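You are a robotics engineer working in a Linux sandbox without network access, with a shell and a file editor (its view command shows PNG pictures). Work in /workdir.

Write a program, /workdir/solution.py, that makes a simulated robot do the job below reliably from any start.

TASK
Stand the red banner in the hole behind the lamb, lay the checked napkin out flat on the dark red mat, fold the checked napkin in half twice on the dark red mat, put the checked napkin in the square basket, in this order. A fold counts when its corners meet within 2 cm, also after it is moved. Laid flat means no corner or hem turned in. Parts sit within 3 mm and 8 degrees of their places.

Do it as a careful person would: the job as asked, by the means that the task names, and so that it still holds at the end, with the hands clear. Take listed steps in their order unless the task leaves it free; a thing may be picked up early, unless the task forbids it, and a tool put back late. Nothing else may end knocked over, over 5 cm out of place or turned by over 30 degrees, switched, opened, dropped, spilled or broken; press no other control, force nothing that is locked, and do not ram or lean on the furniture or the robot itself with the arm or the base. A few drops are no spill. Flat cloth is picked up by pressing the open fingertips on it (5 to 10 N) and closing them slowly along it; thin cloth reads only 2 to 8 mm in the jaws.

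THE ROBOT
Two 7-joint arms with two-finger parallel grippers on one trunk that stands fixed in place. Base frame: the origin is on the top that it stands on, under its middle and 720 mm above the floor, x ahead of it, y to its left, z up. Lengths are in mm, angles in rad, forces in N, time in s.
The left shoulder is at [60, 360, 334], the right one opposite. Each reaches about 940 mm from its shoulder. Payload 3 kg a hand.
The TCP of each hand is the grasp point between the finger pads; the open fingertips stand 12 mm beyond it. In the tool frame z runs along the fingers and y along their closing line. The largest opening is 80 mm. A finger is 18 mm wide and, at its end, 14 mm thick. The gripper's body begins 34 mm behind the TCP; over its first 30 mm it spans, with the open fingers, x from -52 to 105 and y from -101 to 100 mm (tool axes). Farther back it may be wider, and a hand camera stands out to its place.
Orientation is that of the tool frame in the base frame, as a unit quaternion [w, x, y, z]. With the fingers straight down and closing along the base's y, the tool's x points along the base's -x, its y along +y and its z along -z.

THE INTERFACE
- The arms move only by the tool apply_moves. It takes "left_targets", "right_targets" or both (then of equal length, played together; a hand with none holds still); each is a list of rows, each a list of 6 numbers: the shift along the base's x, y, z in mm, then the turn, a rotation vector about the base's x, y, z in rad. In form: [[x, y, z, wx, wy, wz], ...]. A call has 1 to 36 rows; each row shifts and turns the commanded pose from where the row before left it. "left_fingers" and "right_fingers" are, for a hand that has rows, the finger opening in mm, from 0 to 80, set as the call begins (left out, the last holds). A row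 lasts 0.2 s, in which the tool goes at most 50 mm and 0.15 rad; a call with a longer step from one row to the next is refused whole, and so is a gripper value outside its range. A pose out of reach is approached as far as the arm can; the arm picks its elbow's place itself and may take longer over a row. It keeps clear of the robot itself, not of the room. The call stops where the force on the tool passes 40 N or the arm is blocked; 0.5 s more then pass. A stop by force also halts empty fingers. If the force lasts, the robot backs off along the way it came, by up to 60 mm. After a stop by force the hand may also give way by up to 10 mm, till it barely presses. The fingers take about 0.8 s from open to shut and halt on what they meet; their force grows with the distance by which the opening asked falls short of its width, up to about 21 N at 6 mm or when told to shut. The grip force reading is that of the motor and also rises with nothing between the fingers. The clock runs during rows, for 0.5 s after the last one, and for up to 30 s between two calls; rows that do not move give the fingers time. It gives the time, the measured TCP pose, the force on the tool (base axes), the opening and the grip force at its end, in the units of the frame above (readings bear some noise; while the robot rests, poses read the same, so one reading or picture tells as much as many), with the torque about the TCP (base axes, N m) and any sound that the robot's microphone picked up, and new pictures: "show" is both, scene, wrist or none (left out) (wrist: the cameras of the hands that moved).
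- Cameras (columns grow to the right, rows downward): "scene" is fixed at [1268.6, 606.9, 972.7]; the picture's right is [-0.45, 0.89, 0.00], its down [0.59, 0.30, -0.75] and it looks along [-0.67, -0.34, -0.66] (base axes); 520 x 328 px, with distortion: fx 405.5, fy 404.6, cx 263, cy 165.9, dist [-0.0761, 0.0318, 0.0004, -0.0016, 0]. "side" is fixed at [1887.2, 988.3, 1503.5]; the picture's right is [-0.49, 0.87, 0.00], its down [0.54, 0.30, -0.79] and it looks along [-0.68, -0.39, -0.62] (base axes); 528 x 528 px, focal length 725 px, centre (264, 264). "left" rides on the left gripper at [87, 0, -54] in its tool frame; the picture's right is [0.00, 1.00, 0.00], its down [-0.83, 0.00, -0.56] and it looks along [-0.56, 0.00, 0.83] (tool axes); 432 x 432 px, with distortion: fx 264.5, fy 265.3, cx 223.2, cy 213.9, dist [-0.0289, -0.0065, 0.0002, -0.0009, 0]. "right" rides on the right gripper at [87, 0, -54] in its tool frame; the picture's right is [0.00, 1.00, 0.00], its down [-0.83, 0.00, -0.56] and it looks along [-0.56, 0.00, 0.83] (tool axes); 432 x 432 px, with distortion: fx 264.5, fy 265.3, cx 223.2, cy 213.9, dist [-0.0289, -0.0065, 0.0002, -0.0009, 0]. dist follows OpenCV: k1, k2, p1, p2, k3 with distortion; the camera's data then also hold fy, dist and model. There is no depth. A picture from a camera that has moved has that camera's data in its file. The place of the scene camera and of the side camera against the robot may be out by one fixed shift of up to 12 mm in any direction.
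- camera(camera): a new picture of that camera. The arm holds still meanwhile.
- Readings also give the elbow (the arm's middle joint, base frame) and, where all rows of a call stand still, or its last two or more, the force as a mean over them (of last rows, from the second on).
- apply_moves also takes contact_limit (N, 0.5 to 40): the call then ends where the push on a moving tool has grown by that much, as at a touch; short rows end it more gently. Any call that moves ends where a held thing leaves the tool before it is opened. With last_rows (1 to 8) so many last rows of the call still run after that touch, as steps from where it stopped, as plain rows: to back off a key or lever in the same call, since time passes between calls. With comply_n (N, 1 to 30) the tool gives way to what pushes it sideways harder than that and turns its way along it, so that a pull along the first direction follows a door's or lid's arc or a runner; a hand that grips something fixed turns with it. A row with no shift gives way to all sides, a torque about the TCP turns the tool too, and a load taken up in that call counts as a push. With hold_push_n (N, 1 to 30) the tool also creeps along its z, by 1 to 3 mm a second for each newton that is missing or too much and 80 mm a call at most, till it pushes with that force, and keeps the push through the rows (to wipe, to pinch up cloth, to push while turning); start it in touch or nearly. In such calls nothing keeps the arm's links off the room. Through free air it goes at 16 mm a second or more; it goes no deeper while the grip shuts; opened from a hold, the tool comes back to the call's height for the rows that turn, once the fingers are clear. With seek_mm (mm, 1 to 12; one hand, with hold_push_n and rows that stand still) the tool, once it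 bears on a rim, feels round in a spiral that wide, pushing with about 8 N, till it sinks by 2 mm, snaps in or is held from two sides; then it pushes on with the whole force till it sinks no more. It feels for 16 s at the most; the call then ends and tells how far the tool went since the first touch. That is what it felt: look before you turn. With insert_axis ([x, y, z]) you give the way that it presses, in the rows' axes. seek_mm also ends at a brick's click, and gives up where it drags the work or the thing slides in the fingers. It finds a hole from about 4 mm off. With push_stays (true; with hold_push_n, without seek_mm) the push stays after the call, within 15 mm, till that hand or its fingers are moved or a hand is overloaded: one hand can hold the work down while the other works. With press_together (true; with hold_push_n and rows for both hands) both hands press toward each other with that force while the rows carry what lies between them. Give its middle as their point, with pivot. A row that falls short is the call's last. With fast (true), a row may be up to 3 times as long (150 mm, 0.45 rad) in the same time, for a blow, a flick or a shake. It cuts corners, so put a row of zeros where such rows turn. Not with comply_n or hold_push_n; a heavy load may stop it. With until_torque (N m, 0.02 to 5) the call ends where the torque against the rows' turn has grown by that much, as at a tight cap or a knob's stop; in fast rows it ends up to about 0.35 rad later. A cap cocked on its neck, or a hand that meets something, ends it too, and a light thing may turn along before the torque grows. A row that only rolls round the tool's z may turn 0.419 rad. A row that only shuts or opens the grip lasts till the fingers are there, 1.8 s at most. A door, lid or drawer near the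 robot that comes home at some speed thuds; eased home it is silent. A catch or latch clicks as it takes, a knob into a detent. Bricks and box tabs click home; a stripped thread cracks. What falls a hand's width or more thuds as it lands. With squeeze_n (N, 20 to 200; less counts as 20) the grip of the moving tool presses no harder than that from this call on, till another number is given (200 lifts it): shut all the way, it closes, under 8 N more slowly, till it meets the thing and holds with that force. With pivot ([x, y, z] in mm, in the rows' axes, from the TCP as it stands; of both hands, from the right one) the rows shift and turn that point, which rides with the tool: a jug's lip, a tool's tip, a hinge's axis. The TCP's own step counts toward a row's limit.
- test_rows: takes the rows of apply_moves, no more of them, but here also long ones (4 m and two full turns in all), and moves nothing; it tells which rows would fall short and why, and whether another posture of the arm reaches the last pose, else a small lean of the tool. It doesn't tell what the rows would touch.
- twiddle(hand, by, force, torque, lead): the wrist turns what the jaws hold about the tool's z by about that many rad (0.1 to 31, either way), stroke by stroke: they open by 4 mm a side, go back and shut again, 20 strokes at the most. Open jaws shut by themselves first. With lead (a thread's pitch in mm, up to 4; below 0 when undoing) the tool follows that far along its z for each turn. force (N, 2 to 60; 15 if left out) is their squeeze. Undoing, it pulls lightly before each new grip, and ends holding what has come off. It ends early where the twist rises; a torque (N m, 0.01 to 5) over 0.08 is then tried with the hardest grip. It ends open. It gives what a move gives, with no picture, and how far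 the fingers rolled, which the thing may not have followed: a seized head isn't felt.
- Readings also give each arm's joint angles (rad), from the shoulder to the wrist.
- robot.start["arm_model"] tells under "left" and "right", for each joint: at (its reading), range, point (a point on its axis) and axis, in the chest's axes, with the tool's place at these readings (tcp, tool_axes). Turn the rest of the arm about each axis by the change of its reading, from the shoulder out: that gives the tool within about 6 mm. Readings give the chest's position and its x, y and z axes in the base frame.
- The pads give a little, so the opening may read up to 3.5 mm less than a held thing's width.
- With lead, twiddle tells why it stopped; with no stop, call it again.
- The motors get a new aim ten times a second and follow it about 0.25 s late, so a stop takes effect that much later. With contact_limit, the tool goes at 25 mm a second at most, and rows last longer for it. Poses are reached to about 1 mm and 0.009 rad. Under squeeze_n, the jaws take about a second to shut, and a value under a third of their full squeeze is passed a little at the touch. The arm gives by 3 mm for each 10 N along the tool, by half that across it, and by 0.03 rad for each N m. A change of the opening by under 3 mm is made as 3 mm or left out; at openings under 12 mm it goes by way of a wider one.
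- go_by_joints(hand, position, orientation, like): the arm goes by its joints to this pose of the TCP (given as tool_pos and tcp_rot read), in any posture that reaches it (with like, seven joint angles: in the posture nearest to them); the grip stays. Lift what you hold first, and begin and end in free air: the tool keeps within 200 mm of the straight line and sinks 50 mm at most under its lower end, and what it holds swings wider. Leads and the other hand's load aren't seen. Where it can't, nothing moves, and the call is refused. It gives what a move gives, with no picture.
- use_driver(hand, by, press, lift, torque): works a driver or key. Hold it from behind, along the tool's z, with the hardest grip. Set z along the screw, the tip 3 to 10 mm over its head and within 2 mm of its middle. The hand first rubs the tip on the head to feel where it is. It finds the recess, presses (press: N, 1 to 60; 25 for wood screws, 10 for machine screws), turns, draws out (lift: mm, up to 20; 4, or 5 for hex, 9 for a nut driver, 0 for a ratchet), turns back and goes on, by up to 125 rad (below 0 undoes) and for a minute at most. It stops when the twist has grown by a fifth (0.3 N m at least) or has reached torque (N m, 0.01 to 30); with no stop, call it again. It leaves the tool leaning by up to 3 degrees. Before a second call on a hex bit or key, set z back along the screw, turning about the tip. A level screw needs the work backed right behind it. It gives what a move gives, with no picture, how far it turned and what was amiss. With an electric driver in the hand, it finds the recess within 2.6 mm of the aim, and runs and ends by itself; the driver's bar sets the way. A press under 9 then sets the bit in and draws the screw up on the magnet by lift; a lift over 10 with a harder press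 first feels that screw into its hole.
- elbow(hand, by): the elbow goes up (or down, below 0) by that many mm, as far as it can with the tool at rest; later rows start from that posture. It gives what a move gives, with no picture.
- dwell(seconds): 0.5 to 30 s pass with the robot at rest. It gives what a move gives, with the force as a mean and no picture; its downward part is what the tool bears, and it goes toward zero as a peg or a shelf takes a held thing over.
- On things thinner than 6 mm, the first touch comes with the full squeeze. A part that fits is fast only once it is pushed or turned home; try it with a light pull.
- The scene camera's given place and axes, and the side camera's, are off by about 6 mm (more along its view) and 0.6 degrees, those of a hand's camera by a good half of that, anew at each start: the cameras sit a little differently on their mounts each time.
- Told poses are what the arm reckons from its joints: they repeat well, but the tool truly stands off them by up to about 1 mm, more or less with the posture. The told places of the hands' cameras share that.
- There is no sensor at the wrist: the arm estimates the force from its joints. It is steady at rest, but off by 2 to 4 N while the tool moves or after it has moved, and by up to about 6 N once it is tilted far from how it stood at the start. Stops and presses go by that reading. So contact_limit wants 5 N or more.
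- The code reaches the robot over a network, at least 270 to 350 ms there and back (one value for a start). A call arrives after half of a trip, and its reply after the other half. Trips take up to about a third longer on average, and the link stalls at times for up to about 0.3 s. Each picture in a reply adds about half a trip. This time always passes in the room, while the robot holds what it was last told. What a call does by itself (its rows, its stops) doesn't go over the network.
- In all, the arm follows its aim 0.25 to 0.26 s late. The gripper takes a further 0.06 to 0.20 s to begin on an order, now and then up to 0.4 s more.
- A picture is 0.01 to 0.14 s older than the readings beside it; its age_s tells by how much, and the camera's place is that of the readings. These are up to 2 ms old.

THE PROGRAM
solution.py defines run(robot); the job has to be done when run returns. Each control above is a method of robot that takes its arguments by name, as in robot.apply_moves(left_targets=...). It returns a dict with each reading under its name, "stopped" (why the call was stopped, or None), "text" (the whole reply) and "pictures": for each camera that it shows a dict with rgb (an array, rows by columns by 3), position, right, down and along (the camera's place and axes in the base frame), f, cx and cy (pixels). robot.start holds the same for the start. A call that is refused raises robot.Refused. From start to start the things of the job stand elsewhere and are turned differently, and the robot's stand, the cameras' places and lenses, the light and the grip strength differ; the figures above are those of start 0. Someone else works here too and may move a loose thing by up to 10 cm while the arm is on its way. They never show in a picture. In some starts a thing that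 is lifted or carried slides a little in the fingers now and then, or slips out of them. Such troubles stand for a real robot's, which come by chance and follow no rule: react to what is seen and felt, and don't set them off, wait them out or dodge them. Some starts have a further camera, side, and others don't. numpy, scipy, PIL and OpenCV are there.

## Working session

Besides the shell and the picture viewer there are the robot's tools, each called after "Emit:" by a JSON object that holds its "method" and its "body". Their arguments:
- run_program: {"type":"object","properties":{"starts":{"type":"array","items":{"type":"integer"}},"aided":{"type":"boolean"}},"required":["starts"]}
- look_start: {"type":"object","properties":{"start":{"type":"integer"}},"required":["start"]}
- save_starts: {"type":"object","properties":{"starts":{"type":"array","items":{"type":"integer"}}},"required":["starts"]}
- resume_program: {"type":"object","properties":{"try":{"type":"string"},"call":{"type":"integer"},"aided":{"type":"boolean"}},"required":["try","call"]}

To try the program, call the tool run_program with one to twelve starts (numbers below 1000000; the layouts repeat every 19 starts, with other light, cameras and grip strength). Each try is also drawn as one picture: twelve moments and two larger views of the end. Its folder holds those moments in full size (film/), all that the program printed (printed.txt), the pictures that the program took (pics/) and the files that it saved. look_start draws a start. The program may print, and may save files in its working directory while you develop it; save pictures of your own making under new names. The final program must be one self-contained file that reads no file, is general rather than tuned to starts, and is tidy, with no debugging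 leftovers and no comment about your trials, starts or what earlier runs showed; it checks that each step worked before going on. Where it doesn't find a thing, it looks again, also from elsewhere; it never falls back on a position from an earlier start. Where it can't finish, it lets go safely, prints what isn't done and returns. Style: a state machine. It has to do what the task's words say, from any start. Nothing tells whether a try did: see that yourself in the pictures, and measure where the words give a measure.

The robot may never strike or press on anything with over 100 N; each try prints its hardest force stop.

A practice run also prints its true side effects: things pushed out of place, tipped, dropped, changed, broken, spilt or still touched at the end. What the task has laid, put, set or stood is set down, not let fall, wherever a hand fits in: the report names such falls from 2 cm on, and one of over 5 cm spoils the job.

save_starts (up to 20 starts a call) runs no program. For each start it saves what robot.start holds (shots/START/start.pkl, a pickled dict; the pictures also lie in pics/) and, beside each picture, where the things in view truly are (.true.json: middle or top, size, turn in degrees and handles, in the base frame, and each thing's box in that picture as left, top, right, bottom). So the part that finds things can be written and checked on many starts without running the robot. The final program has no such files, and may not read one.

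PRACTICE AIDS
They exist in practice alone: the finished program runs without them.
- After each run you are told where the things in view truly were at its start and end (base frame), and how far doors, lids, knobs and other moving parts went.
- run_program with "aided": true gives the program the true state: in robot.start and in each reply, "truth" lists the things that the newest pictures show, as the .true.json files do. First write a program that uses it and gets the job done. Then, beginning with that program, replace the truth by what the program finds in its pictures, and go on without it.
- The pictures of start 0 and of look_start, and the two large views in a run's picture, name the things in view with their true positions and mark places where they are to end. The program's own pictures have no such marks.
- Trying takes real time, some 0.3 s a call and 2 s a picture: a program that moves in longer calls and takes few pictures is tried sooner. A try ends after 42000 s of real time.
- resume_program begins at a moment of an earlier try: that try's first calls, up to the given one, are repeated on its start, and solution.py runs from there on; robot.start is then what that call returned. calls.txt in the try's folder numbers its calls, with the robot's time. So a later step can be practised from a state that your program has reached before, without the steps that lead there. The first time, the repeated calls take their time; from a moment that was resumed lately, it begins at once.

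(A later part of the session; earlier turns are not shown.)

```bash
cd /workdir; wc -l src/*.py; cat src/a_core.py src/b_vision.py
```

```text
  270 src/a_core.py
  352 src/b_vision.py
  175 src/c_cloth.py
  644 src/d_job.py
 1441 total
"""Stand the banner behind the lamb, spread the napkin, fold it twice and put it in the basket.

A state machine: each state looks, acts, checks the outcome and names the next state.
All looking is done with the left hand's camera. Lengths are in mm, angles in degrees.
"""
from contextlib import suppress
from itertools import combinations, permutations

import cv2
import numpy as np
from scipy import ndimage
from scipy.spatial.transform import Rotation

LEFT, RIGHT = 'left', 'right'
BOTH = (LEFT, RIGHT)
UP = np.array([0.0, 0.0, 1.0])

# The robot
SHOULDER = {LEFT: np.array([60.0, 360.0]), RIGHT: np.array([60.0, -360.0])}
MIN_REACH, MAX_REACH = 300.0, 780.0       # from under the shoulder, with the fingers down
CAMERA_IN_TOOL = np.array([87.0, 0.0, -54.0])
CAMERA_TILT = 34.0                        # between the camera's view and the fingers
PADS_IN_TOOL = np.array([1.2, 0.0, 1.7])  # midway between the open pads' outlines
PADS_APART, FINGER_WIDTH, FINGERTIP = 89.0, 18.0, 12.0
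REST = {LEFT: np.array([520.0, 300.0, 320.0]), RIGHT: np.array([520.0, -480.0, 300.0])}
RUNWAY, RUNWAY_START = 45.0, np.array([330.0, -240.0])   # the longest line that both hands reach side by side
TRAVEL_Z = 200.0                          # the fingers clear everything on the table

# The things
MAT_SIZE, MAT_TOP = (520.0, 600.0), 4.0
BASKET_SIDE, BASKET_WALL, BASKET_RIM, BASKET_FLOOR = 220.0, 7.0, 30.0, 5.0
HOLE_RADIUS, HOLE_TOP, HOLE_DEPTH = 4.6, 22.0, 17.0
POLE_RADIUS, POLE_LENGTH = 4.0, 131.0     # from the foot to the middle of the ball
BALL_RADIUS, BALL_HEIGHT = 5.0, 138.0
CROSS_OUT, CROSS_HEIGHT = 20.0, 111.0     # the flag's cross, out from under the ball
BLOCK_TOP, BLOCK_LEAN = 24.0, 3.5         # in its block the banner leans toward its flag
GRIP_BELOW_BALL, POLE_PITCH = 18.0, 20.0  # how the hand holds the pole
NAPKIN_SIDE, CLOTH = 300.0, 1.3
CORNERS_MEET = 20.0
CHECKS = 20.0                             # a blue and a white stripe


class Setback(Exception):
    """A step did not work as planned; the state machine decides how to go on."""


class Slipped(Setback):
    """The robot stopped because something left the fingers."""


# ---------------------------------------------------------------- geometry

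def norm(v):
    return float(np.linalg.norm(v))


def unit(v):
    return np.asarray(v, float) / max(norm(v), 1e-9)


def at(p, z):
    """The point above or below p at height z."""
    return np.array([p[0], p[1], z], float)


def heading(angle):
    return np.array([np.cos(np.radians(angle)), np.sin(np.radians(angle))])


def bearing(v):
    return float(np.degrees(np.arctan2(v[1], v[0])))


def nearest_turn(angle, near, period=360.0):
    return (angle - near + period / 2) % period - period / 2 + near


def angle_between(a, b):
    return float(np.degrees(np.arccos(np.clip(unit(a) @ unit(b), -1, 1))))


def resample(path, step):
    """Points along a path, a step apart."""
    run = np.r_[0, np.cumsum(np.linalg.norm(np.diff(path, axis=0), axis=1))]
    return np.stack([np.interp(np.arange(0, run[-1], step), run, c) for c in path.T], 1)


def turn_onto(a, b):
    """The smallest rotation that takes direction a to direction b."""
    axis = unit(np.cross(a, b))
    return Rotation.from_rotvec(axis * np.radians(angle_between(a, b))).as_matrix()


def tool(yaw=0.0, pitch=0.0):
    """Fingers down and closing across the yaw's heading; pitch leans the wrist along it."""
    turn = Rotation.from_euler('ZY', [yaw, pitch], degrees=True).as_matrix()
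    return turn @ np.diag([-1.0, 1.0, -1.0])


def easy_yaw(hand, place):
    """The middle of the yaws that a hand can take over a place."""
    return bearing(place[:2] - SHOULDER[hand]) + (-45 if hand == LEFT else 45)


def reach(hand, place):
    return norm(place[:2] - SHOULDER[hand])


def within_reach(hand, place, least=MIN_REACH + 20, most=np.inf):
    """The nearest place that lies between those distances from a hand's shoulder."""
    return SHOULDER[hand] + np.clip(reach(hand, place), least, most) * unit(place[:2] - SHOULDER[hand])


def can_press(hand, place):
    """Close to its shoulder an arm does not press steadily."""
    return 460 < reach(hand, place) < MAX_REACH


# ---------------------------------------------------------------- arms

class Arms:
    """Moves the hands through absolute poses and keeps the latest readings."""

    MAX_ROWS, MAX_TURN = 36, 0.13

    def __init__(self, robot):
        self.robot = robot
        self.reply = robot.start
        self.aim = {}
        self.forget_aims(BOTH)

    def forget_aims(self, hands):
        self.aim.update({h: (self.position(h), self.rotation(h)) for h in hands})

    def position(self, hand):
        return np.array(self.reply[hand + '_tool_pos'], float)

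    def rotation(self, hand):
        w, x, y, z = self.reply[hand + '_tcp_rot']
        return Rotation.from_quat([x, y, z, w]).as_matrix()

    def opening(self, hand):
        return float(self.reply[hand + '_gripper_width'])

    def holds(self, hand):
        return 1.2 < self.opening(hand) < 12

    def send(self, rows, fingers=None, **options):
        """One call of rows for each hand; raises Setback if it ends early."""
        for hand in rows:
            options[hand + '_targets'] = [[float(x) for x in row] for row in rows[hand]]
            if fingers is not None:
                options[hand + '_fingers'] = float(fingers)
        try:
            self.reply = self.robot.apply_moves(**options)
        except self.robot.Refused as refusal:
            self.forget_aims(rows)
            raise Setback(f'a move was refused: {refusal}') from None
        if self.reply['stopped']:
            self.forget_aims(rows)
            kind = Slipped if 'left the tool' in self.reply['stopped'] else Setback
            raise kind(self.reply['stopped'].split(';')[0])

    def follow(self, paths, step=45.0, fingers=None, picture=False, slack=12.0):
        """Lead each hand through its (position, rotation) waypoints; None keeps the last one.

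        step is the length of a row: one number, or one for each waypoint.
        """
        aim = {h: self.aim[h] for h in paths}
        rows = {h: [] for h in paths}
        legs = list(zip(*paths.values()))
        for leg, length in zip(legs, np.broadcast_to(step, len(legs))):
            change = {}
            for hand, (p, r) in zip(paths, leg):
                p0, r0 = aim[hand]
                aim[hand] = (p0 if p is None else np.array(p, float), r0 if r is None else r)
                turn = Rotation.from_matrix(aim[hand][1] @ r0.T).as_rotvec()
                change[hand] = np.r_[aim[hand][0] - p0, turn]
            need = max(max(norm(c[:3]) / length, norm(c[3:]) / self.MAX_TURN) for c in change.values())
            count = max(1, int(np.ceil(need)))
            for hand in paths:
                rows[hand] += [change[hand] / count] * count
        total = len(next(iter(rows.values())))
        for first in range(0, total, self.MAX_ROWS):
            last = first + self.MAX_ROWS
            options = {'show': 'wrist'} if picture and last >= total else {}
            self.send({h: r[first:last] for h, r in rows.items()}, None if first else fingers, **options)
        self.aim.update(aim)
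        for hand, (p, r) in aim.items():
            askew = Rotation.from_matrix(r @ self.rotation(hand).T).magnitude()
            if norm(p - self.position(hand)) > slack or askew > 0.1:
                self.forget_aims(paths)
                raise Setback(f'the {hand} hand fell short of its aim')

    def go(self, hand, position=None, rotation=None, **options):
        self.follow({hand: [(position, rotation)]}, **options)

    def shift(self, shifts, **options):
        self.follow({h: [(self.aim[h][0] + d, None)] for h, d in shifts.items()}, **options)

    def rise(self, hands, z, **options):
        """Bring those of the hands that are lower up to z."""
        low = [h for h in hands if self.aim[h][0][2] < z - 1]
        if low:
            self.follow({h: [(at(self.aim[h][0], np.clip(45, self.aim[h][0][2], z)), None),
                             (at(within_reach(h, self.aim[h][0]), z), None)] for h in low}, **options)

    def lower_until_touch(self, hands, depth, force=7):
        """Lower the hands slowly until they meet something; returns how far they went."""
        aim, top = dict(self.aim), self.position(hands[0])[2]
        with suppress(Setback):
            self.send({h: [-depth / 30 * np.r_[UP, 0, 0, 0]] * 30 for h in hands}, contact_limit=force)
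        self.aim.update({h: (at(aim[h][0], self.position(h)[2]), aim[h][1]) for h in hands})
        return top - self.position(hands[0])[2]

    def travel(self, hand, position, rotation, **options):
        """Go to a pose over the top of everything on the table, turning the way the wrist can."""
        poses = self.aim[hand], (position, rotation)
        here, there = (p if p[2] > TRAVEL_Z else at(within_reach(hand, p), TRAVEL_Z) for p, _ in poses)
        yaws = [nearest_turn(bearing(r[:, 1]) - 90, easy_yaw(hand, p)) for p, r in poses]
        midway = [((here + there) / 2, tool(np.mean(yaws)))] if np.ptp(yaws) > 150 else []
        self.follow({hand: [(here, None), *midway, (there, rotation), (position, None), (None, None)]}, **options)

    def untwist(self, hand):
        """Bring an arm that has begun to wind itself up back to its plain posture."""
        joints = self.reply[hand + '_joint angles']
        if abs(joints[2]) > 0.58 or abs(joints[6] + np.pi / 4) > 2.7:
            with suppress(Setback):
                self.rise([hand], 300)
            plain = np.multiply(self.robot.start[hand + '_joint angles'], (0, 1, 0, 1, 0, 1, 0))
            with suppress(self.robot.Refused):
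                self.reply = self.robot.go_by_joints(hand=hand, position=REST[hand].tolist(),
                                                     orientation=[0, 0, 1, 0], like=plain.tolist())
            self.forget_aims([hand])

    def set_fingers(self, hands, opening):
        with suppress(Slipped):
            self.send({h: [np.zeros(6)] for h in hands}, opening)

    def move_jaws(self, shifts, opening):
        """Bring the fingers to an opening in steps while each hand shifts, so that one fingertip can stand still."""
        now = max(self.opening(h) for h in shifts)
        steps = max(1, int(abs(opening - now) / 11.5))
        for width in np.linspace(now, opening, steps + 1)[1:]:
            with suppress(Slipped):
                self.follow({h: [(self.aim[h][0] + d / steps, None), (None, None)] for h, d in shifts.items()},
                            fingers=width)


class Ridge:
    """Both hands, back to back, with a ridge of cloth between them; turn is the bearing from left to right."""

    def __init__(self, arms, length, turn, pitch, splay=0.0):
        self.arms, self.length, self.turn, self.pitch, self.splay = arms, length, turn, pitch, splay

    def _follow(self, stages, **options):
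        self.arms.follow({hand: [(at(middle + side * (self.length / 2 + 1) * heading(turn), z),
                                  tool(turn + yaw, self.pitch)) for middle, z, turn in stages]
                          for hand, side, yaw in ((LEFT, -1, self.splay), (RIGHT, 1, 180 - self.splay))}, **options)

    def lead(self, origin, facing, waypoints, **options):
        """Lead the ridge's middle through waypoints: how far from the origin toward facing, and how high."""
        self._follow([(origin + ahead * heading(facing), z, self.turn) for ahead, z in waypoints], **options)

    def swing(self, place, z, turn, **options):
        """Carry the ridge to a place and turn it on the way, keeping its length."""
        middle = np.mean([self.arms.aim[hand][0][:2] for hand in BOTH], 0)
        stages = zip(np.linspace(middle, place, 5)[1:], np.linspace(self.turn, turn, 5)[1:])
        self.turn = turn
        self._follow([(point, z, turn) for point, turn in stages] + [(place, z, turn)] * 4, **options)


# ---------------------------------------------------------------- pictures

class View:
    """A picture of the left hand's camera with its geometry; the table's grey has colour 1, 1, 1."""

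    def __init__(self, reply, white, mount_error):
        picture = reply['pictures'][LEFT]
        w, x, y, z = reply['left_tcp_rot']
        self.tool_rotation = Rotation.from_quat([x, y, z, w]).as_matrix()
        self.tool_position = np.array(reply['left_tool_pos'], float)
        self.pads = self.tool_position + self.tool_rotation @ PADS_IN_TOOL
        shift, tilt = mount_error @ self.tool_rotation.T
        tilt = Rotation.from_rotvec(tilt)
        self.origin = self.pads + tilt.apply(picture['position'] + shift - self.pads)
        self.axes = tilt.apply([picture['right'], picture['down'], picture['along']])
        self.focal = picture['f']
        self.lens = np.array([[self.focal, 0, picture['cx']],
                              [0, picture.get('fy') or self.focal, picture['cy']], [0, 0, 1.0]])
        dist = picture.get('dist')
        self.dist = np.zeros(5) if dist is None else np.array(dist, float)
        self.rgb = cv2.GaussianBlur((np.asarray(picture['rgb']) / white).astype(np.float32), (0, 0), 0.6)
        self.clear = self._past_fingers(reply['left_gripper_width'])

    def _past_fingers(self, opening):
        """The pixels that the hand itself does not hide."""
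        clear = np.ones(self.rgb.shape[:2], np.uint8)
        half = opening / 2 - 4
        tips = np.array([[11.0, -half, 13.0], [11.0, half, 13.0]]) @ self.tool_rotation.T
        (left, row), (right, _) = self.pixel(self.tool_position + tips).astype(int)
        clear[row:, :left] = clear[row:, right:] = clear[row + 115:] = 0
        return clear

    def pixel(self, points):
        local = (np.asarray(points, float) - self.origin) @ self.axes.T
        depth = np.maximum(local[..., 2], 1e-3)
        x, y = np.clip(local[..., 0] / depth, -3, 3), np.clip(local[..., 1] / depth, -3, 3)
        k1, k2, p1, p2, k3 = self.dist
        r2 = np.minimum(x * x + y * y, 2.0)
        gain = 1 + r2 * (k1 + r2 * (k2 + r2 * k3))
        bent = np.stack([x * gain + 2 * p1 * x * y + p2 * (r2 + 2 * x * x),
                         y * gain + 2 * p2 * x * y + p1 * (r2 + 2 * y * y)], -1)
        return bent * np.diag(self.lens)[:2] + self.lens[:2, 2]

    def ray(self, pixels):
        pixels = np.asarray(pixels, float)
        flat = cv2.undistortPoints(pixels.reshape(-1, 1, 2), self.lens, self.dist).reshape(-1, 2)
        rays = np.c_[flat, np.ones(len(flat))] @ self.axes
        return (rays / np.linalg.norm(rays, axis=1, keepdims=True)).reshape(pixels.shape[:-1] + (3,))

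    def on_level(self, pixels, z):
        rays = self.ray(pixels)
        return self.origin + rays * (z - self.origin[2]) / np.minimum(rays[..., 2:], -1e-3)

    def scale(self, point):
        """Pixels per mm at a point."""
        return self.focal / max((point - self.origin) @ self.axes[2], 1.0)

    def sample(self, grid):
        """The colours at a grid of points, and which of the points are in clear view."""
        u, v = np.moveaxis(self.pixel(grid).astype(np.float32), -1, 0)
        return (cv2.remap(self.rgb, u, v, cv2.INTER_LINEAR),
                cv2.remap(self.clear, u, v, cv2.INTER_NEAREST) > 0)


class Plan:
    """A square of a view, redrawn from straight above at the level of its centre."""

    def __init__(self, view, centre, half, cell=1.0):
        self.low, self.cell = np.asarray(centre[:2], float) - half, cell
        ticks = np.arange(0, 2 * half, cell)
        x, y = np.meshgrid(ticks + self.low[0], ticks + self.low[1])
        self.rgb, self.seen = view.sample(np.dstack([x, y, np.full_like(x, centre[2])]))

    def disc(self, diameter):
        size = int(diameter / self.cell) | 1
        return cv2.getStructuringElement(cv2.MORPH_ELLIPSE, (size, size))

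    def closed(self, mask, diameter):
        return cv2.morphologyEx(mask.astype(np.uint8), cv2.MORPH_CLOSE, self.disc(diameter)) > 0

    def opened(self, mask, diameter):
        return cv2.morphologyEx(mask.astype(np.uint8), cv2.MORPH_OPEN, self.disc(diameter)) > 0

    def within(self, polygon):
        mask = np.zeros(self.seen.shape, np.uint8)
        return cv2.fillPoly(mask, [np.round((polygon - self.low) / self.cell).astype(np.int32)], 1) > 0

    def outlines(self, mask):
        """The outlines of a mask's patches in the base frame, anticlockwise, the largest first."""
        found = cv2.findContours(mask.astype(np.uint8), cv2.RETR_EXTERNAL, cv2.CHAIN_APPROX_NONE)[0]
        found = sorted(found, key=cv2.contourArea, reverse=True)
        return [c[::-1, 0] * self.cell + self.low for c in found]


class Box:
    """The smallest rectangle round an outline; size[0] runs along yaw, which lies near the base's x."""

    def __init__(self, outline):
        self.yaw = nearest_turn(cv2.minAreaRect(outline.astype(np.float32))[2], 0, 90)
        self.axes = np.array([heading(self.yaw), heading(self.yaw + 90)])
        local = outline @ self.axes.T
        self.size = local.max(0) - local.min(0)
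        self.centre = (local.max(0) + local.min(0)) / 2 @ self.axes

    def facing(self, about):
        """The outward bearing of the side that faces most nearly that way."""
        return nearest_turn(self.yaw, about, 90)

    def corners(self, margin=0.0):
        signs = np.array([[-1, -1], [1, -1], [1, 1], [-1, 1]])
        return self.centre + signs * (self.size / 2 + margin) @ self.axes

    def nearest(self, point, margin):
        half = self.size / 2 + margin
        return self.centre + np.clip((point - self.centre) @ self.axes.T, -half, half) @ self.axes

    def holds(self, points, margin=0.0):
        return bool((np.abs((points - self.centre) @ self.axes.T) <= self.size / 2 + margin).all())


def area(outline):
    return cv2.contourArea(outline.astype(np.float32))


def centroid(outline):
    moments = cv2.moments(outline.astype(np.float32))
    return np.array([moments['m10'], moments['m01']]) / moments['m00']


def channels(rgb):
    return np.moveaxis(rgb, -1, 0)


def is_red(rgb):
    r, g, b = channels(rgb)
    return (g < 0.55 * r) & (b < 0.6 * r) & (r > 0.12)


def is_green(rgb):
    r, g, b = channels(rgb)
    return (g > 1.25 * r) & (g > 1.5 * b) & (g > r + 0.06)


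def is_yellow(rgb, dimmest=0.5):
    r, g, b = channels(rgb)
    return (g > 0.52 * r) & (g < r) & (b < 0.36 * g) & (r > dimmest)


def is_wood(rgb, palest):
    r, g, b = channels(rgb)
    return (g > 0.55 * r) & (g < 0.92 * r) & (b < palest * r) & (r > 0.5)


def is_brown(rgb):
    r, g, b = channels(rgb)
    return (g > 0.5 * r) & (g < 0.87 * r) & (b < 0.78 * r) & (r < 0.75)


def is_blue(rgb):
    r, _, b = channels(rgb)
    return b > 1.2 * r + 0.04


def patches(mask, least):
    """The pixels (column, row) of each connected patch of a mask, the largest first."""
    labels, _ = ndimage.label(mask)
    found = []
    for number, (rows, columns) in enumerate(ndimage.find_objects(labels), 1):
        pixels = np.argwhere(labels[rows, columns] == number)[:, ::-1] + (columns.start, rows.start)
        if len(pixels) >= least:
            found.append(pixels)
    return sorted(found, key=len, reverse=True)


def triangulate(sightings):
    """The point nearest to the rays of some (view, pixel) pairs, and by how much they miss it."""
    across = [(np.eye(3) - np.outer(v.ray(p), v.ray(p)), v.origin) for v, p in sightings]
    point = np.linalg.lstsq(sum(m for m, _ in across), sum(m @ o for m, o in across), rcond=None)[0]
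    return point, max(norm(m @ (point - o)) for m, o in across)


def table_colour(view):
    """The colour of the grey table under the camera, or None."""
    plan = Plan(view, at(view.origin, 0), 260, 4)
    colours = plan.rgb[plan.seen]
    colours = colours[(colours.min(1) > 0.55 * colours.max(1)) & (colours.min(1) > 45)]
    if len(colours) < 500:
        return None
    return np.median(colours / colours[:, 1:2], 0) * np.percentile(colours[:, 1], 60)


def find_mount_error(view):
    """How far the camera sits from its told place, from the open black pads seen against the mat."""
    r, g, _ = channels(view.rgb)
    redness = r - g
    dark = (redness < 0.5 * np.median(redness[view.clear > 0])) & (g < 0.42)
    dark[:int(view.lens[1, 2]) + 40] = False
    pads = patches(ndimage.binary_opening(dark, np.ones((5, 5))), 1200)
    if len(pads) != 2:
        return None
    first, second = view.ray(sorted((p.mean(0) for p in pads), key=lambda p: p[0])) @ view.tool_rotation
    far = np.linalg.lstsq(np.c_[-first, second], [0, PADS_APART, 0], rcond=None)[0]
    camera = (view.origin - view.tool_position) @ view.tool_rotation
    error = PADS_IN_TOOL - camera - (first * far[0] + second * far[1]) / 2
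    return error if norm(error) < 18 else None


def find_mount_tilt(view, seen, true):
    """The camera's turn about the finger pads, in tool axes, that takes a point as seen to its true place."""
    return np.cross(unit(seen - view.pads), unit(true - view.pads)) @ view.tool_rotation


def find_mat(view):
    """The box round as much of the mat as the view shows, or None."""
    plan = Plan(view, at(view.origin, MAT_TOP), 480, 2)
    outlines = plan.outlines(plan.opened(is_red(plan.rgb) & plan.seen, 24))
    if not outlines or area(outlines[0]) < 22000:
        return None
    return Box(outlines[0])


def find_basket(view):
    """The box round the basket's rim, or None. The pale floor beyond the table must not count as wood."""
    plan = Plan(view, at(view.origin, BASKET_RIM), 440, 2)
    boxes = []
    for palest in (0.7, 0.62, 0.55):
        wood = ndimage.binary_fill_holes(plan.closed(plan.opened(is_wood(plan.rgb, palest) & plan.seen, 4), 22))
        boxes += [Box(outline) for mask in (plan.opened(wood, 50), wood) for outline in plan.outlines(mask)[:3]]
    boxes = [box for box in boxes if np.abs(box.size - BASKET_SIDE).max() < 15]
    return min(boxes, key=lambda box: norm(box.size - BASKET_SIDE), default=None)


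def find_hole(view):
    """The mouth of the hole, a black disc in the lamb's green base, or None."""
    green = is_green(view.rgb)
    brightness = view.rgb[..., 1]
    dark = brightness < 0.45 * ndimage.grey_closing(brightness, 19)
    rows, columns = np.indices(green.shape)
    for pixels in patches(dark & (view.clear > 0), 8):
        centre = pixels.mean(0)
        radius = HOLE_RADIUS * view.scale(view.on_level(centre, HOLE_TOP))
        if not 0.3 < len(pixels) / (np.pi * radius ** 2) < 1.8:
            continue
        for _ in range(3):
            distance = np.hypot(columns - centre[0], rows - centre[1])
            ring = (distance > radius + 1.5) & (distance < radius + 3)
            weight = np.clip(0.8 - brightness / max(np.median(brightness[ring]), 0.01), 1e-6, 0.6)
            centre = np.array(ndimage.center_of_mass(weight * (distance < radius + 2.5))[::-1])
        if green[ring].mean() > 0.65 and dark[ring].mean() < 0.05:
            return view.on_level(centre, HOLE_TOP)
    return None


def find_lamb(view):
    """Roughly where the lamb's green base is, or None."""
    plan = Plan(view, at(view.origin, HOLE_TOP), 440, 2)
    for outline in plan.outlines(plan.closed(is_green(plan.rgb) & plan.seen, 30)):
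        box = Box(outline)
        if area(outline) > 700 and box.size.max() < 150 and box.size.min() < 85:
            return box.centre
    return None


def find_block(view):
    """Roughly where the dark block is that the banner first stands in, or None."""
    plan = Plan(view, at(view.origin, BLOCK_TOP), 440, 2)
    solid = plan.opened(plan.closed(plan.opened(is_brown(plan.rgb) & plan.seen, 10), 16), 26)
    for outline in plan.outlines(solid):
        box = Box(outline)
        if area(outline) > 1300 and box.size.max() < 95:
            return box.centre
    return None


def yellow_spots(view, near, z, reach):
    """The small yellow patches that would lie within reach of a place if they were at height z."""
    spots = []
    for pixels in patches(is_yellow(view.rgb) & (view.clear > 0), 12):
        place = view.on_level(pixels.mean(0), z)
        if np.ptp(pixels, axis=0).max() / view.scale(place) < 34 and norm(place[:2] - near[:2]) < reach:
            spots.append(pixels.mean(0))
    return spots


def find_ball(views, near):
    """The ball on top of an upright banner that stands at about a given place, or None."""
    sightings = [(view, pixel) for view in views for pixel in yellow_spots(view, near, BALL_HEIGHT, 35)]
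    fits = [triangulate(pair) for pair in combinations(sightings, 2) if pair[0][0] is not pair[1][0]]
    fits = [(miss + 0.3 * abs(point[2] - BALL_HEIGHT), point) for point, miss in fits]
    miss, point = min(fits, key=lambda fit: fit[0], default=(np.inf, None))
    return point if miss < 3.5 else None


def find_flag(views, ball):
    """The bearing of an upright banner's flag, from the yellow cross on it, or None."""
    offsets = [(view.on_level(pixel, CROSS_HEIGHT) - ball)[:2]
               for view in views for pixel in yellow_spots(view, ball, CROSS_HEIGHT, CROSS_OUT + 7)
               if norm(pixel - view.pixel(ball)) > 1.5 * BALL_RADIUS * view.scale(ball)]
    offsets = [offset for offset in offsets if norm(offset) > CROSS_OUT - 7]
    return bearing(np.mean(offsets, 0)) if offsets else None


def find_held_ball(view):
    """The pixel of the ball of a banner between the fingers, or None."""
    yellow = is_yellow(view.rgb, dimmest=0.15)
    yellow[:int(view.pixel(view.tool_position)[1]) - 40] = False
    depth = ndimage.distance_transform_edt(ndimage.binary_fill_holes(yellow))
    if depth.max() < 12:
        return None
    return np.argwhere(depth > depth.max() - 1.5).mean(0)[::-1]


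def find_foot(view):
    """The pixel of the middle of a held pole's foot, seen against the lamb's base, or None."""
    r, g, b = channels(view.rgb)
    wood = np.minimum(r, 1.4 * g) - b
    column, row = view.pixel(view.tool_position + view.tool_rotation @ [9, 0, 16]).astype(int)
    strip = np.zeros(wood.shape, bool)
    strip[:row, column - 26:column + 27] = True
    poles = [p for p in patches(strip & (wood > 0.3), 300) if p[:, 1].max() > row - 25]
    if not poles:
        return None
    top = poles[0][:, 1].min()
    middle = int(round(poles[0][poles[0][:, 1] < top + 8, 0].mean()))
    if top < 8:
        return None
    across = wood[top + 4:top + 9, middle - 9:middle + 10].mean(0)
    weight = np.clip(across / across.max() - 0.35, 0, 0.3)
    along = wood[top - 6:top + 7, middle - 1:middle + 2].mean(1)
    behind, level = along[:3].mean(), along[-3:].mean()
    if level < behind + 0.15 or weight[0] + weight[-1] > 0.2:
        return None
    end = top + 6.5 - np.clip((along - behind) / (level - behind) * 2 - 0.5, 0, 1).sum()
    radius = POLE_RADIUS * view.scale(view.tool_position - (POLE_LENGTH - GRIP_BELOW_BALL) * UP)
    return np.array([middle + weight @ np.arange(-9, 10) / weight.sum(), end + radius])


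def find_held_pole(view):
    """The foot and the upward axis of a pole that runs through the TCP, or None."""
    ball_pixel, foot_pixel = find_held_ball(view), find_foot(view)
    if ball_pixel is None or foot_pixel is None:
        return None
    to_ball, to_foot = view.ray([ball_pixel, foot_pixel])
    axis = UP
    for _ in range(8):
        ball = to_ball * np.linalg.lstsq(np.c_[to_ball, -axis], view.tool_position - view.origin, rcond=None)[0][0]
        along = ball @ to_foot
        foot = to_foot * (along + np.sqrt(max(POLE_LENGTH ** 2 - ball @ ball + along ** 2, 0)))
        axis = unit(ball - foot)
    return view.origin + foot, axis
```

```bash
cd /workdir; cat src/c_cloth.py
```

```text
# ---------------------------------------------------------------- the napkin's shape

def left_of(direction):
    return np.array([-direction[1], direction[0]])


def deal(grips):
    """Which hand takes which of two grips, each a place and a closing direction."""
    return dict(zip(BOTH, sorted(grips, key=lambda grip: grip[0] @ heading(-55))))


def within_press(grips):
    return all(can_press(hand, grip[0]) for hand, grip in deal(grips).items())


class Corner:
    """A corner of an outline, with the directions of the hems that leave it."""

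    def __init__(self, outline, index):
        self.index = index
        self.ahead, self.behind, meet = self.hems(outline, 6, 32)
        self.angle = (bearing(self.behind) - bearing(self.ahead)) % 360
        self.inward = heading(bearing(self.ahead) + self.angle / 2)
        self.point = meet if norm(meet - outline[index]) < 7 else outline[index]
        self.ideal = self.hems(outline, 22, 70)[2]
        self.blunt = float(((outline - self.ideal) @ self.inward).min())

    def hems(self, outline, near, far):
        """The directions of the two hems between those distances from the corner, and where their lines meet."""
        arms = [outline[(self.index + sign * np.arange(near, far)) % len(outline)] for sign in (1, -1)]
        ahead, behind = (unit(outer.mean(0) - inner.mean(0)) for inner, outer in (np.split(arm, 2) for arm in arms))
        run = np.linalg.lstsq(np.c_[ahead, -behind], arms[1].mean(0) - arms[0].mean(0), rcond=None)[0][0]
        return ahead, behind, arms[0].mean(0) + run * ahead


class Napkin:
    """The napkin's outline from above: anticlockwise points, a millimetre apart."""

    def __init__(self, view, outline, whole):
        self.view, self.whole = view, whole
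        smooth = ndimage.gaussian_filter1d(outline, 2.0, axis=0, mode='wrap')
        self.outline = resample(np.r_[smooth, smooth[:1]], 1.0)
        self.share = area(self.outline) / NAPKIN_SIDE ** 2
        self.box = Box(self.outline)

    def corners(self):
        """The places at which the outline juts out sharply."""
        ahead, behind = (np.roll(self.outline, shift, 0) - self.outline for shift in (-20, 20))
        angle = np.degrees(np.arctan2(*behind.T[::-1]) - np.arctan2(*ahead.T[::-1])) % 360
        sharpest = angle == ndimage.minimum_filter1d(angle, 41, mode='wrap')
        return [Corner(self.outline, index) for index in np.flatnonzero(sharpest & (angle < 130))]

    def nose(self, course, depth):
        """The middle and the width of the outline at a depth behind its foremost point along course."""
        axes = np.array([heading(course), heading(course + 90)])
        ahead, aside = (self.outline @ axes.T).T
        aside = aside[ahead > ahead.max() - depth]
        return (ahead.max() - depth, (aside.min() + aside.max()) / 2) @ axes, np.ptp(aside)

    def corner_gap(self, course):
        """About how far apart the stacked corners lie that point along course: fanned out, they make a broad nose."""
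        return self.nose(course, 10)[1] - 11

    def corner_toward(self, direction):
        return Corner(self.outline, int(np.argmax(self.outline @ direction)))

    def stretch(self, first, second):
        """The outline from one corner on to another."""
        count = (second.index - first.index) % len(self.outline) + 1
        return np.roll(self.outline, -first.index, 0)[:count]

    def side(self, facing):
        """The side whose outward bearing is nearest to facing."""
        return Side(self, *(self.corner_toward(heading(self.box.facing(facing) + turn)) for turn in (-45, 45)))

    def sides(self):
        return [self.side(self.box.yaw + turn) for turn in (0, 90, 180, 270)]

    def best_hem(self, facing):
        """The stretch within reach that looks most like a whole hem and faces that way, or None."""
        sides = [Side(self, a, b) for a, b in permutations(self.corners(), 2)]
        hems = [s for s in sides if 200 < s.length < 320 and s.flaw() < 140 * self.share and s.in_reach()]
        return min(hems, default=None, key=lambda s: s.flaw() - 25 * heading(s.facing) @ heading(facing))

    def diagonal(self):
        """Grips for two corners that lie so far apart that they are opposite ones, or None."""
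        first, second = (self.corner_toward(sign * self.box.axes[np.argmax(self.box.size)]) for sign in (1, -1))
        grips = [(c.point + 32 * c.inward, left_of(c.inward)) for c in (first, second)]
        return grips if within_press(grips) and norm(first.point - second.point) > 365 else None

    def white_stripe(self, point, along):
        """How far along from a point the middle of the nearest white stripe lies."""
        run, across = np.meshgrid(np.arange(-2 * CHECKS, 2 * CHECKS), np.arange(-6, CHECKS - 6))
        places = point + np.dstack([run, across]) @ [along, left_of(along)]
        light = self.view.sample(np.dstack([places, np.full_like(run, MAT_TOP + CLOTH)]))[0][..., 0].mean(0)
        wave = (light - light.mean()) * np.hanning(len(light)) @ np.exp(2j * np.pi * run[0] / CHECKS)
        return np.angle(wave) * CHECKS / (2 * np.pi)

    def halving_grips(self):
        """Grips at the middles of two opposite hems, both on the same edge of the same stripe."""
        (first, forth), (second, back) = grips = [self.side(facing).middle_grip(12) for facing in (0, 180)]
        stripes = np.array([self.white_stripe(*grip) for grip in grips])
        shifts = min((nearest_turn(stripes + (edge, -edge), 0, CHECKS) for edge in (-CHECKS / 4, CHECKS / 4)), key=norm)
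        return [(first + shifts[0] * forth, forth), (second + shifts[1] * back, back)]

    def bluntest_corner(self):
        return max((side.first for side in self.sides()), key=lambda corner: corner.blunt)

    def slack(self, facing):
        """By how much the two hems that run toward facing fall short of their length."""
        return [max(NAPKIN_SIDE - self.side(facing + turn).length, 0) for turn in (-90, 90)]

    def is_flat(self):
        straight = all(side.length > 278 and side.bend < 18 for side in self.sides())
        return straight and self.share > 0.92 and self.bluntest_corner().blunt < 11.5

    def is_folded(self, times):
        short, long = np.sort(self.box.size)
        if times == 1:
            straight = all(side.bend < 16 for side in self.sides())
            return straight and 0.47 < self.share < 0.52 and short < 162 and 295 < long < 319
        return 0.21 < self.share < 0.3 and long < 180

    def is_packet(self):
        return 0.18 < self.share < 0.3 and self.box.size.max() < 190


class Side:
    """The part of a napkin's outline between two of its corners."""

    def __init__(self, napkin, first, second):
        self.first, self.second = first, second
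        self.points = napkin.stretch(first, second)
        self.length = norm(second.point - first.point)
        self.along = unit(second.point - first.point)
        self.facing = bearing(self.along) - 90
        self.bend = float(np.abs((self.points - first.point) @ left_of(self.along)).max())

    def flaw(self):
        """How unlike a whole hem with two square corners this side is."""
        skew = sum(max(abs(corner.angle - 90) - 20, 0) for corner in (self.first, self.second))
        return abs(self.length - NAPKIN_SIDE) + abs(len(self.points) - NAPKIN_SIDE) + self.bend + skew

    def in_reach(self):
        return within_press(self.corner_grips())

    def middle_grip(self, inset, onward=0.0):
        """A place set in from the side's middle, and the side's direction there."""
        run = (self.points - self.first.point) @ self.along - onward
        a, b = (self.points[np.argmin(np.abs(run - self.length / 2 - reach))] for reach in (-30, 30))
        return (a + b) / 2 + inset * left_of(unit(b - a)), unit(b - a)

    def corner_grips(self, depth=33.0, inset=12.0):
        """For each end, a place on the adjoining side and a closing direction across this one."""
        ends = ((self.first.point, self.first.behind, self.first.ahead),
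                (self.second.point, self.second.ahead, self.second.behind))
        return [(point + depth * adjoining + inset * own, unit(adjoining + left_of(self.along)))
                for point, adjoining, own in ends]


def find_napkin(view, grounds, z, half=340, cell=1.0):
    """The napkin, or None. On the grounds' warm colours all of it shows, elsewhere its blue checks do."""
    plan = Plan(view, at(view.origin, z), half, cell)
    r, _, b = channels(plan.rgb)
    on_ground = np.any([plan.within(ground.corners(-10)) for ground in grounds if ground], 0)
    checks = plan.closed(is_blue(plan.rgb) & plan.seen, 22)
    cloth = plan.opened(np.where(on_ground, (b > 0.8 * r) & plan.seen, checks), 5)
    for outline in plan.outlines(cloth)[:4]:
        inside = plan.within(outline)
        if area(outline) > 5000 and checks[inside].mean() > 0.6 and np.percentile(r[inside], 85) > 0.5:
            rim = ndimage.binary_dilation(inside, iterations=3)
            return Napkin(view, outline, whole=bool(plan.seen[rim].all()))
    return None
```

```bash
cd /workdir; sed -n 1,330p src/d_job.py
```

```text
# ---------------------------------------------------------------- the job

class Job:
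    """The state machine. Each state is a method that returns the next state, or None at the end."""

    STEPS = ('stand the banner in the hole behind the lamb', 'lay the napkin out flat on the mat',
             'fold the napkin in half', 'fold the napkin in half again', 'put the napkin in the basket')
    CHECKPOINTS = ('survey', 'seek_hole', 'check_banner', 'inspect_napkin', 'check_corners', 'check_basket')
    VISITS = {'survey': 3, 'inspect_napkin': 16, 'check_corners': 16, 'nip_corners': 8, 'inspect_basket': 12,
              'check_basket': 10}

    def __init__(self, robot):
        self.arms = Arms(robot)
        self.white = np.ones(3)               # the table's colour in this light
        self.mount_error = np.zeros((2, 3))   # the camera's shift and tilt on the hand
        self.mat = self.basket = self.home = self.napkin = None
        self.hole = self.block = self.ball = self.flag = self.over_block = None
        self.trailing = 0.0                   # the bearing of the napkin's side that was last dragged open
        self.gap = 0.0                        # between the folded napkin's corners
        self.steps_done = 0
        self.given_up = False
        self.history = ['start']

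    def run(self):
        self.given_up = not self.work_from(self.survey)
        if self.given_up and self.home:
            self.history.clear()
            self.work_from(self.check_basket)
        with suppress(Setback):
            self.arms.travel(LEFT, REST[LEFT], tool())
        undone = list(self.STEPS[self.steps_done:])
        undone += ["make the napkin's corners meet"] * (self.gap > CORNERS_MEET)
        undone += ['put the basket back in its place'] * self.basket_is_away()
        print('\n'.join(f'Not done: {step}.' for step in undone) or 'The job is done.')

    def work_from(self, state):
        """Run the states to their end, or return False. After a setback, go back to the latest checkpoint."""
        checkpoint, setbacks = state, 0
        while state:
            name = state.__name__
            self.history.append(name)
            if self.history.count(name) > self.VISITS.get(name, 6) or setbacks > 3:
                print(f'Giving up: {name} does not succeed.')
                self.let_go()
                return False
            if name in self.CHECKPOINTS:
                checkpoint = state
            try:
                state, setbacks = state(), 0
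            except Setback as setback:
                print(f'{name}: {setback}')
                self.let_go()
                state, setbacks = checkpoint, setbacks + 1
        return True

    def let_go(self):
        """Set down what the hands hold, the banner in its block, and take them clear."""
        arms = self.arms
        holding = list(filter(arms.holds, BOTH))
        if holding and self.over_block:
            with suppress(Setback):
                arms.travel(LEFT, *self.over_block)
        height = min((arms.position(hand)[2] for hand in holding), default=0)
        if height > 30:
            arms.lower_until_touch(holding, height - 24)
        for opening, height in ((30, 90), (80, TRAVEL_Z)):
            with suppress(Setback):
                arms.set_fingers(BOTH, opening)
            with suppress(Setback):
                arms.rise(BOTH, height)
        for hand in BOTH:
            arms.untwist(hand)

    # ---- looking

    def view(self):
        return View(self.arms.reply, self.white, self.mount_error)

    def look_from(self, camera, yaw, pitch):
        rotation, fingers = tool(yaw, pitch), None if self.arms.holds(LEFT) else 80
        self.arms.travel(LEFT, camera - rotation @ CAMERA_IN_TOOL, rotation, fingers=fingers, picture=True)
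        return self.view()

    def look_down(self, place, height, yaw=0.0, pitch=CAMERA_TILT):
        return self.look_from(at(place, height), yaw, pitch)

    def search(self, what, find, first=None):
        """Look over the table from one place after another until find succeeds."""
        middle = -150.0 if self.mat is None else self.mat.centre[1]
        places = [(x, middle + y) for x, y in ((440, 480), (540, 380), (420, 250), (420, 60), (400, 600))]
        for place in ([] if first is None else [within_reach(LEFT, first, 0, 520)]) + places:
            found = find(self.look_down(place, 520))
            if found is not None:
                return found
        raise Setback(f'{what} is not to be seen')

    def rest_right_arm(self):
        if norm(self.arms.aim[RIGHT][0] - REST[RIGHT]) > 20:
            self.arms.travel(RIGHT, REST[RIGHT], tool())
        for hand in BOTH:
            self.arms.untwist(hand)

    def survey(self):
        """Learn the light, the mat's place and how the camera sits on the hand."""
        self.rest_right_arm()
        self.white = np.ones(3)
        self.white = self.search('the table', table_colour)
        mat = find_mat(self.view()) or self.search('the mat', find_mat)
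        place = np.array([mat.centre[0], mat.corners()[:, 1].max() - MAT_SIZE[1] / 2])
        for aside in (80, 20, -40):
            error = find_mount_error(self.look_down(place + (-20, aside), 220))
            if error is not None:
                self.mount_error[0] += error
                break
        else:
            raise Setback('the finger pads do not show against the mat')
        for height in (520, 570):
            self.mat = find_mat(self.look_down(place + (0, 40), height))
            if self.mat and np.abs(self.mat.size - MAT_SIZE).max() < 40:
                return self.seek_hole
            place = self.mat.centre if self.mat else place
        raise Setback('the mat does not show whole')

    # ---- the banner

    def outward(self, place):
        return bearing(place[:2] - SHOULDER[LEFT])

    def locate_upright_banner(self, place):
        """The ball and the flag's bearing of a banner that stands at about this place, or None."""
        views = []
        for turn in (20, -50, -90, 55):
            yaw = self.outward(place) + turn + 8 * self.history[:-1].count(self.history[-1])
            views.append(self.look_from(at(place[:2] - 90 * heading(yaw), CROSS_HEIGHT + 180), yaw, 15))
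            ball = find_ball(views, place)
            flag = None if ball is None else find_flag(views, ball)
            if flag is not None:
                return ball, flag
        return None

    def notice_block(self):
        block = find_block(self.view())
        if block is not None:
            self.block = block

    def seek_hole(self):
        """Find the lamb from above, then the hole behind it from nearer by."""
        lamb = self.search('the lamb', find_lamb)
        self.notice_block()
        yaw = self.outward(lamb)
        for turn, out in ((0, 50), (-40, 90), (30, 20)):
            self.hole = find_hole(self.look_down(lamb + out * heading(yaw), 295, yaw + turn))
            if self.hole is not None:
                return self.plant_banner if self.arms.holds(LEFT) else self.seek_banner
        raise Setback('the hole behind the lamb is not to be seen')

    def seek_banner(self):
        """Find the banner in its block, and which way its flag points."""
        if self.block is None:
            self.block = self.search("the banner's block", find_block)
        found = self.locate_upright_banner(self.block)
        if found is None:
            raise Setback('the banner does not stand in its block')
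        self.ball, self.flag = found
        return self.take_banner

    def take_banner(self):
        """Grip the pole just under its ball, the flag between the fingers, and draw it out."""
        arms = self.arms
        yaw = nearest_turn(self.flag, self.outward(self.ball) - 45, 180)
        axis = unit(at(np.tan(np.radians(BLOCK_LEAN)) * heading(self.flag), 1))
        rotation = turn_onto(UP, axis) @ tool(yaw, POLE_PITCH)
        arms.travel(LEFT, self.ball + 40 * axis, rotation, fingers=44, picture=True)
        view = self.view()
        spots = yellow_spots(view, self.ball, self.ball[2], 6)
        if not spots:
            raise Setback('the banner is no longer where it was')
        ball = view.on_level(spots[0], self.ball[2])
        arms.follow({LEFT: [(ball - GRIP_BELOW_BALL * axis, None), (None, None)]}, step=15, picture=True)
        view = self.view()
        seen = find_held_ball(view)
        if seen is None or norm(seen - view.pixel(ball)) > 25:
            raise Setback('the banner is not between the fingers')
        arms.set_fingers([LEFT], 0)
        if not 5 < arms.opening(LEFT) < 12:
            raise Setback('the fingers did not close on the pole')
        self.over_block = arms.aim[LEFT][0] + 60 * UP, rotation
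        arms.shift({LEFT: 60 * axis}, step=10)
        return self.plant_banner

    def plant_banner(self):
        """Bring the pole's foot over the hole by sight and lower it until it bears."""
        arms = self.arms
        rotation = tool(self.outward(self.hole) - 8 * self.history[:-1].count('plant_banner'), POLE_PITCH)
        hover = at(self.hole, HOLE_TOP + POLE_LENGTH - GRIP_BELOW_BALL + 42)
        arms.follow({LEFT: [(hover + 6 * UP, rotation), (hover, None), (None, None)]}, step=30, picture=True)
        for _ in range(6):
            view = self.view()
            pole, hole = find_held_pole(view), find_hole(view)
            if pole is None or hole is None:
                return self.seek_hole
            self.hole = hole
            foot, axis = pole
            if angle_between(axis, UP) > 3 or norm((hole - foot)[:2]) > 8:
                turn = turn_onto(axis, UP)
                arms.follow({LEFT: [(hole + 42 * UP + turn @ (view.tool_position - foot), turn @ view.tool_rotation),
                                    (None, None)]}, step=15, picture=True)
                continue
            arms.shift({LEFT: hole + 5 * UP - foot}, step=10)
            sunk = arms.lower_until_touch([LEFT], HOLE_DEPTH + 9) - 5
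            if sunk > HOLE_DEPTH - 6:
                arms.shift({LEFT: 2 * UP})
                arms.set_fingers([LEFT], 44)
                self.over_block = None
                arms.shift({LEFT: 60 * UP}, step=15)
                return self.check_banner
            arms.follow({LEFT: [(view.tool_position, None), (None, None)]}, step=10, picture=True)
        raise Setback('the pole does not go into the hole')

    def check_banner(self):
        """See that the banner's ball stands straight over the hole."""
        found = self.locate_upright_banner(self.hole)
        if found is None or angle_between(found[0] - self.hole + HOLE_DEPTH * UP, UP) > 8:
            raise Setback('the banner does not stand in the hole')
        self.steps_done = 1
        return self.inspect_napkin

    # ---- the napkin

    def locate_napkin(self):
        def from_afar(view):
            return find_napkin(view, [self.mat], MAT_TOP, 440, 2)

        napkin = self.napkin
        for attempt in range(4):
            if napkin is None:
                napkin = self.search('the napkin', from_afar)
            place, size = (napkin.box.centre, norm(napkin.box.size)) if isinstance(napkin, Napkin) else napkin
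            height = np.clip(0.9 * size + 60 * attempt, 290, 480)
            view = self.look_down(within_reach(LEFT, place - (25 * attempt, 0), 0, 660), height, 0, 18)
            napkin = find_napkin(view, [self.mat, self.basket], MAT_TOP + CLOTH)
            if napkin and napkin.whole and norm(napkin.box.centre - place) < 90:
                self.napkin = napkin
                return napkin
        raise Setback('the napkin does not show whole')

    def level_camera(self):
        """Look at the napkin again with the hand turned half round; it truly lies midway between the two sights."""
        first = self.napkin
        second = find_napkin(self.look_from(first.view.origin, -180, 18), [self.mat], MAT_TOP + CLOTH)
        if second and second.whole and norm(second.box.centre - first.box.centre) < 20:
            seen, reverse = (at(centroid(napkin.outline), MAT_TOP) for napkin in (first, second))
            self.mount_error[1] = find_mount_tilt(first.view, seen, (seen + reverse) / 2)

    def work_place(self):
        """Where on the mat both arms reach well."""
        x, y = self.mat.centre
        return np.array([np.clip(465, x - 62, x + 62), np.clip(-30, y - 110, y + 110)])

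    def inspect_napkin(self):
        """Tell from the napkin's outline what it needs next."""
        self.rest_right_arm()
        napkin = self.locate_napkin()
        if self.mat.holds(napkin.outline) and not self.mount_error[1].any():
            self.level_camera()
            napkin = self.locate_napkin()
        self.steps_done, reached = 1, self.steps_done
        if not self.mat.holds(napkin.outline, 60):
            fetch = self.history.count('fetch_napkin') < 2 and not self.basket
            return self.fetch_napkin if fetch else self.shake_out_napkin
        last, hem = self.history[-2], napkin.side(self.trailing + 180)
        if last in ('spread_napkin', 'smooth_napkin') and napkin.share > 0.78:
            loose = hem.bend > 13 or max(napkin.slack(hem.facing)) > 12
            if last == 'spread_napkin' and loose and hem.in_reach():
                return self.smooth_napkin
            if napkin.share > 0.92 and 7 < napkin.bluntest_corner().blunt < 28:
                return self.stroke_corner
        if self.mat.holds(napkin.outline):
            if napkin.is_flat():
                self.steps_done = 2
                return self.fold_once
            if reached >= 2 and napkin.is_folded(1):
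                self.steps_done = 3
                return self.fold_again
            if reached >= 3 and napkin.is_folded(2):
                self.steps_done = 4
                return self.nip_corners
        if napkin.best_hem(self.trailing) and self.history[-6:].count('spread_napkin') < 3:
            return self.spread_napkin
        if napkin.diagonal() and self.history[-2:].count('open_napkin') == 0:
            return self.open_napkin
        return self.shake_out_napkin

    def press(self, poses, opening, level=MAT_TOP + CLOTH, depth=2.0):
        """Set the open fingertips on cloth whose top lies at that level; the arm gives by depth."""
        arms, paths, touch = self.arms, {}, {}
        for hand, (place, rotation) in poses.items():
            if norm(arms.aim[hand][0] - at(place, 50)) > 120:
                arms.travel(hand, at(place, TRAVEL_Z), rotation, fingers=opening)
        hover = {hand: [(at(place, level + 45), rotation)] * 3 for hand, (place, rotation) in poses.items()}
        arms.follow(hover, fingers=opening)
        arms.forget_aims(poses)
        for hand, (place, rotation) in poses.items():
            lowest = min(rotation[2] @ (side * FINGER_WIDTH / 2, 0, FINGERTIP) for side in (-1, 1))
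            z = touch[hand] = level + 0.3 - lowest
            paths[hand] = [(at(place, z + above), rotation) for above in (8, 3, -depth, -depth)]
        try:
            arms.follow(paths, step=[16, 2.5, 0.8, 1])
        except Setback:
            if any(norm(arms.position(h) - at(poses[h][0], touch[h])) > 3 for h in poses):
                raise

    def pinch(self, poses, opening, level=MAT_TOP + CLOTH, depth=2.0):
        """Press the open fingertips on the cloth and shut them along it."""
        arms = self.arms
        self.press(poses, opening, level, depth)
        tremor = [[0.02 * (-1) ** i, 0, 0, 0, 0, 0] for i in range(6)]
        try:
            arms.send({h: tremor for h in poses}, 0)
        except Setback:
            arms.set_fingers(poses, 0)

    def check_holding(self, hands):
        for hand in hands:
            if not self.arms.holds(hand):
                raise Setback(f'the {hand} hand holds no cloth')

    def pinch_ridge(self, grips, opening):
```

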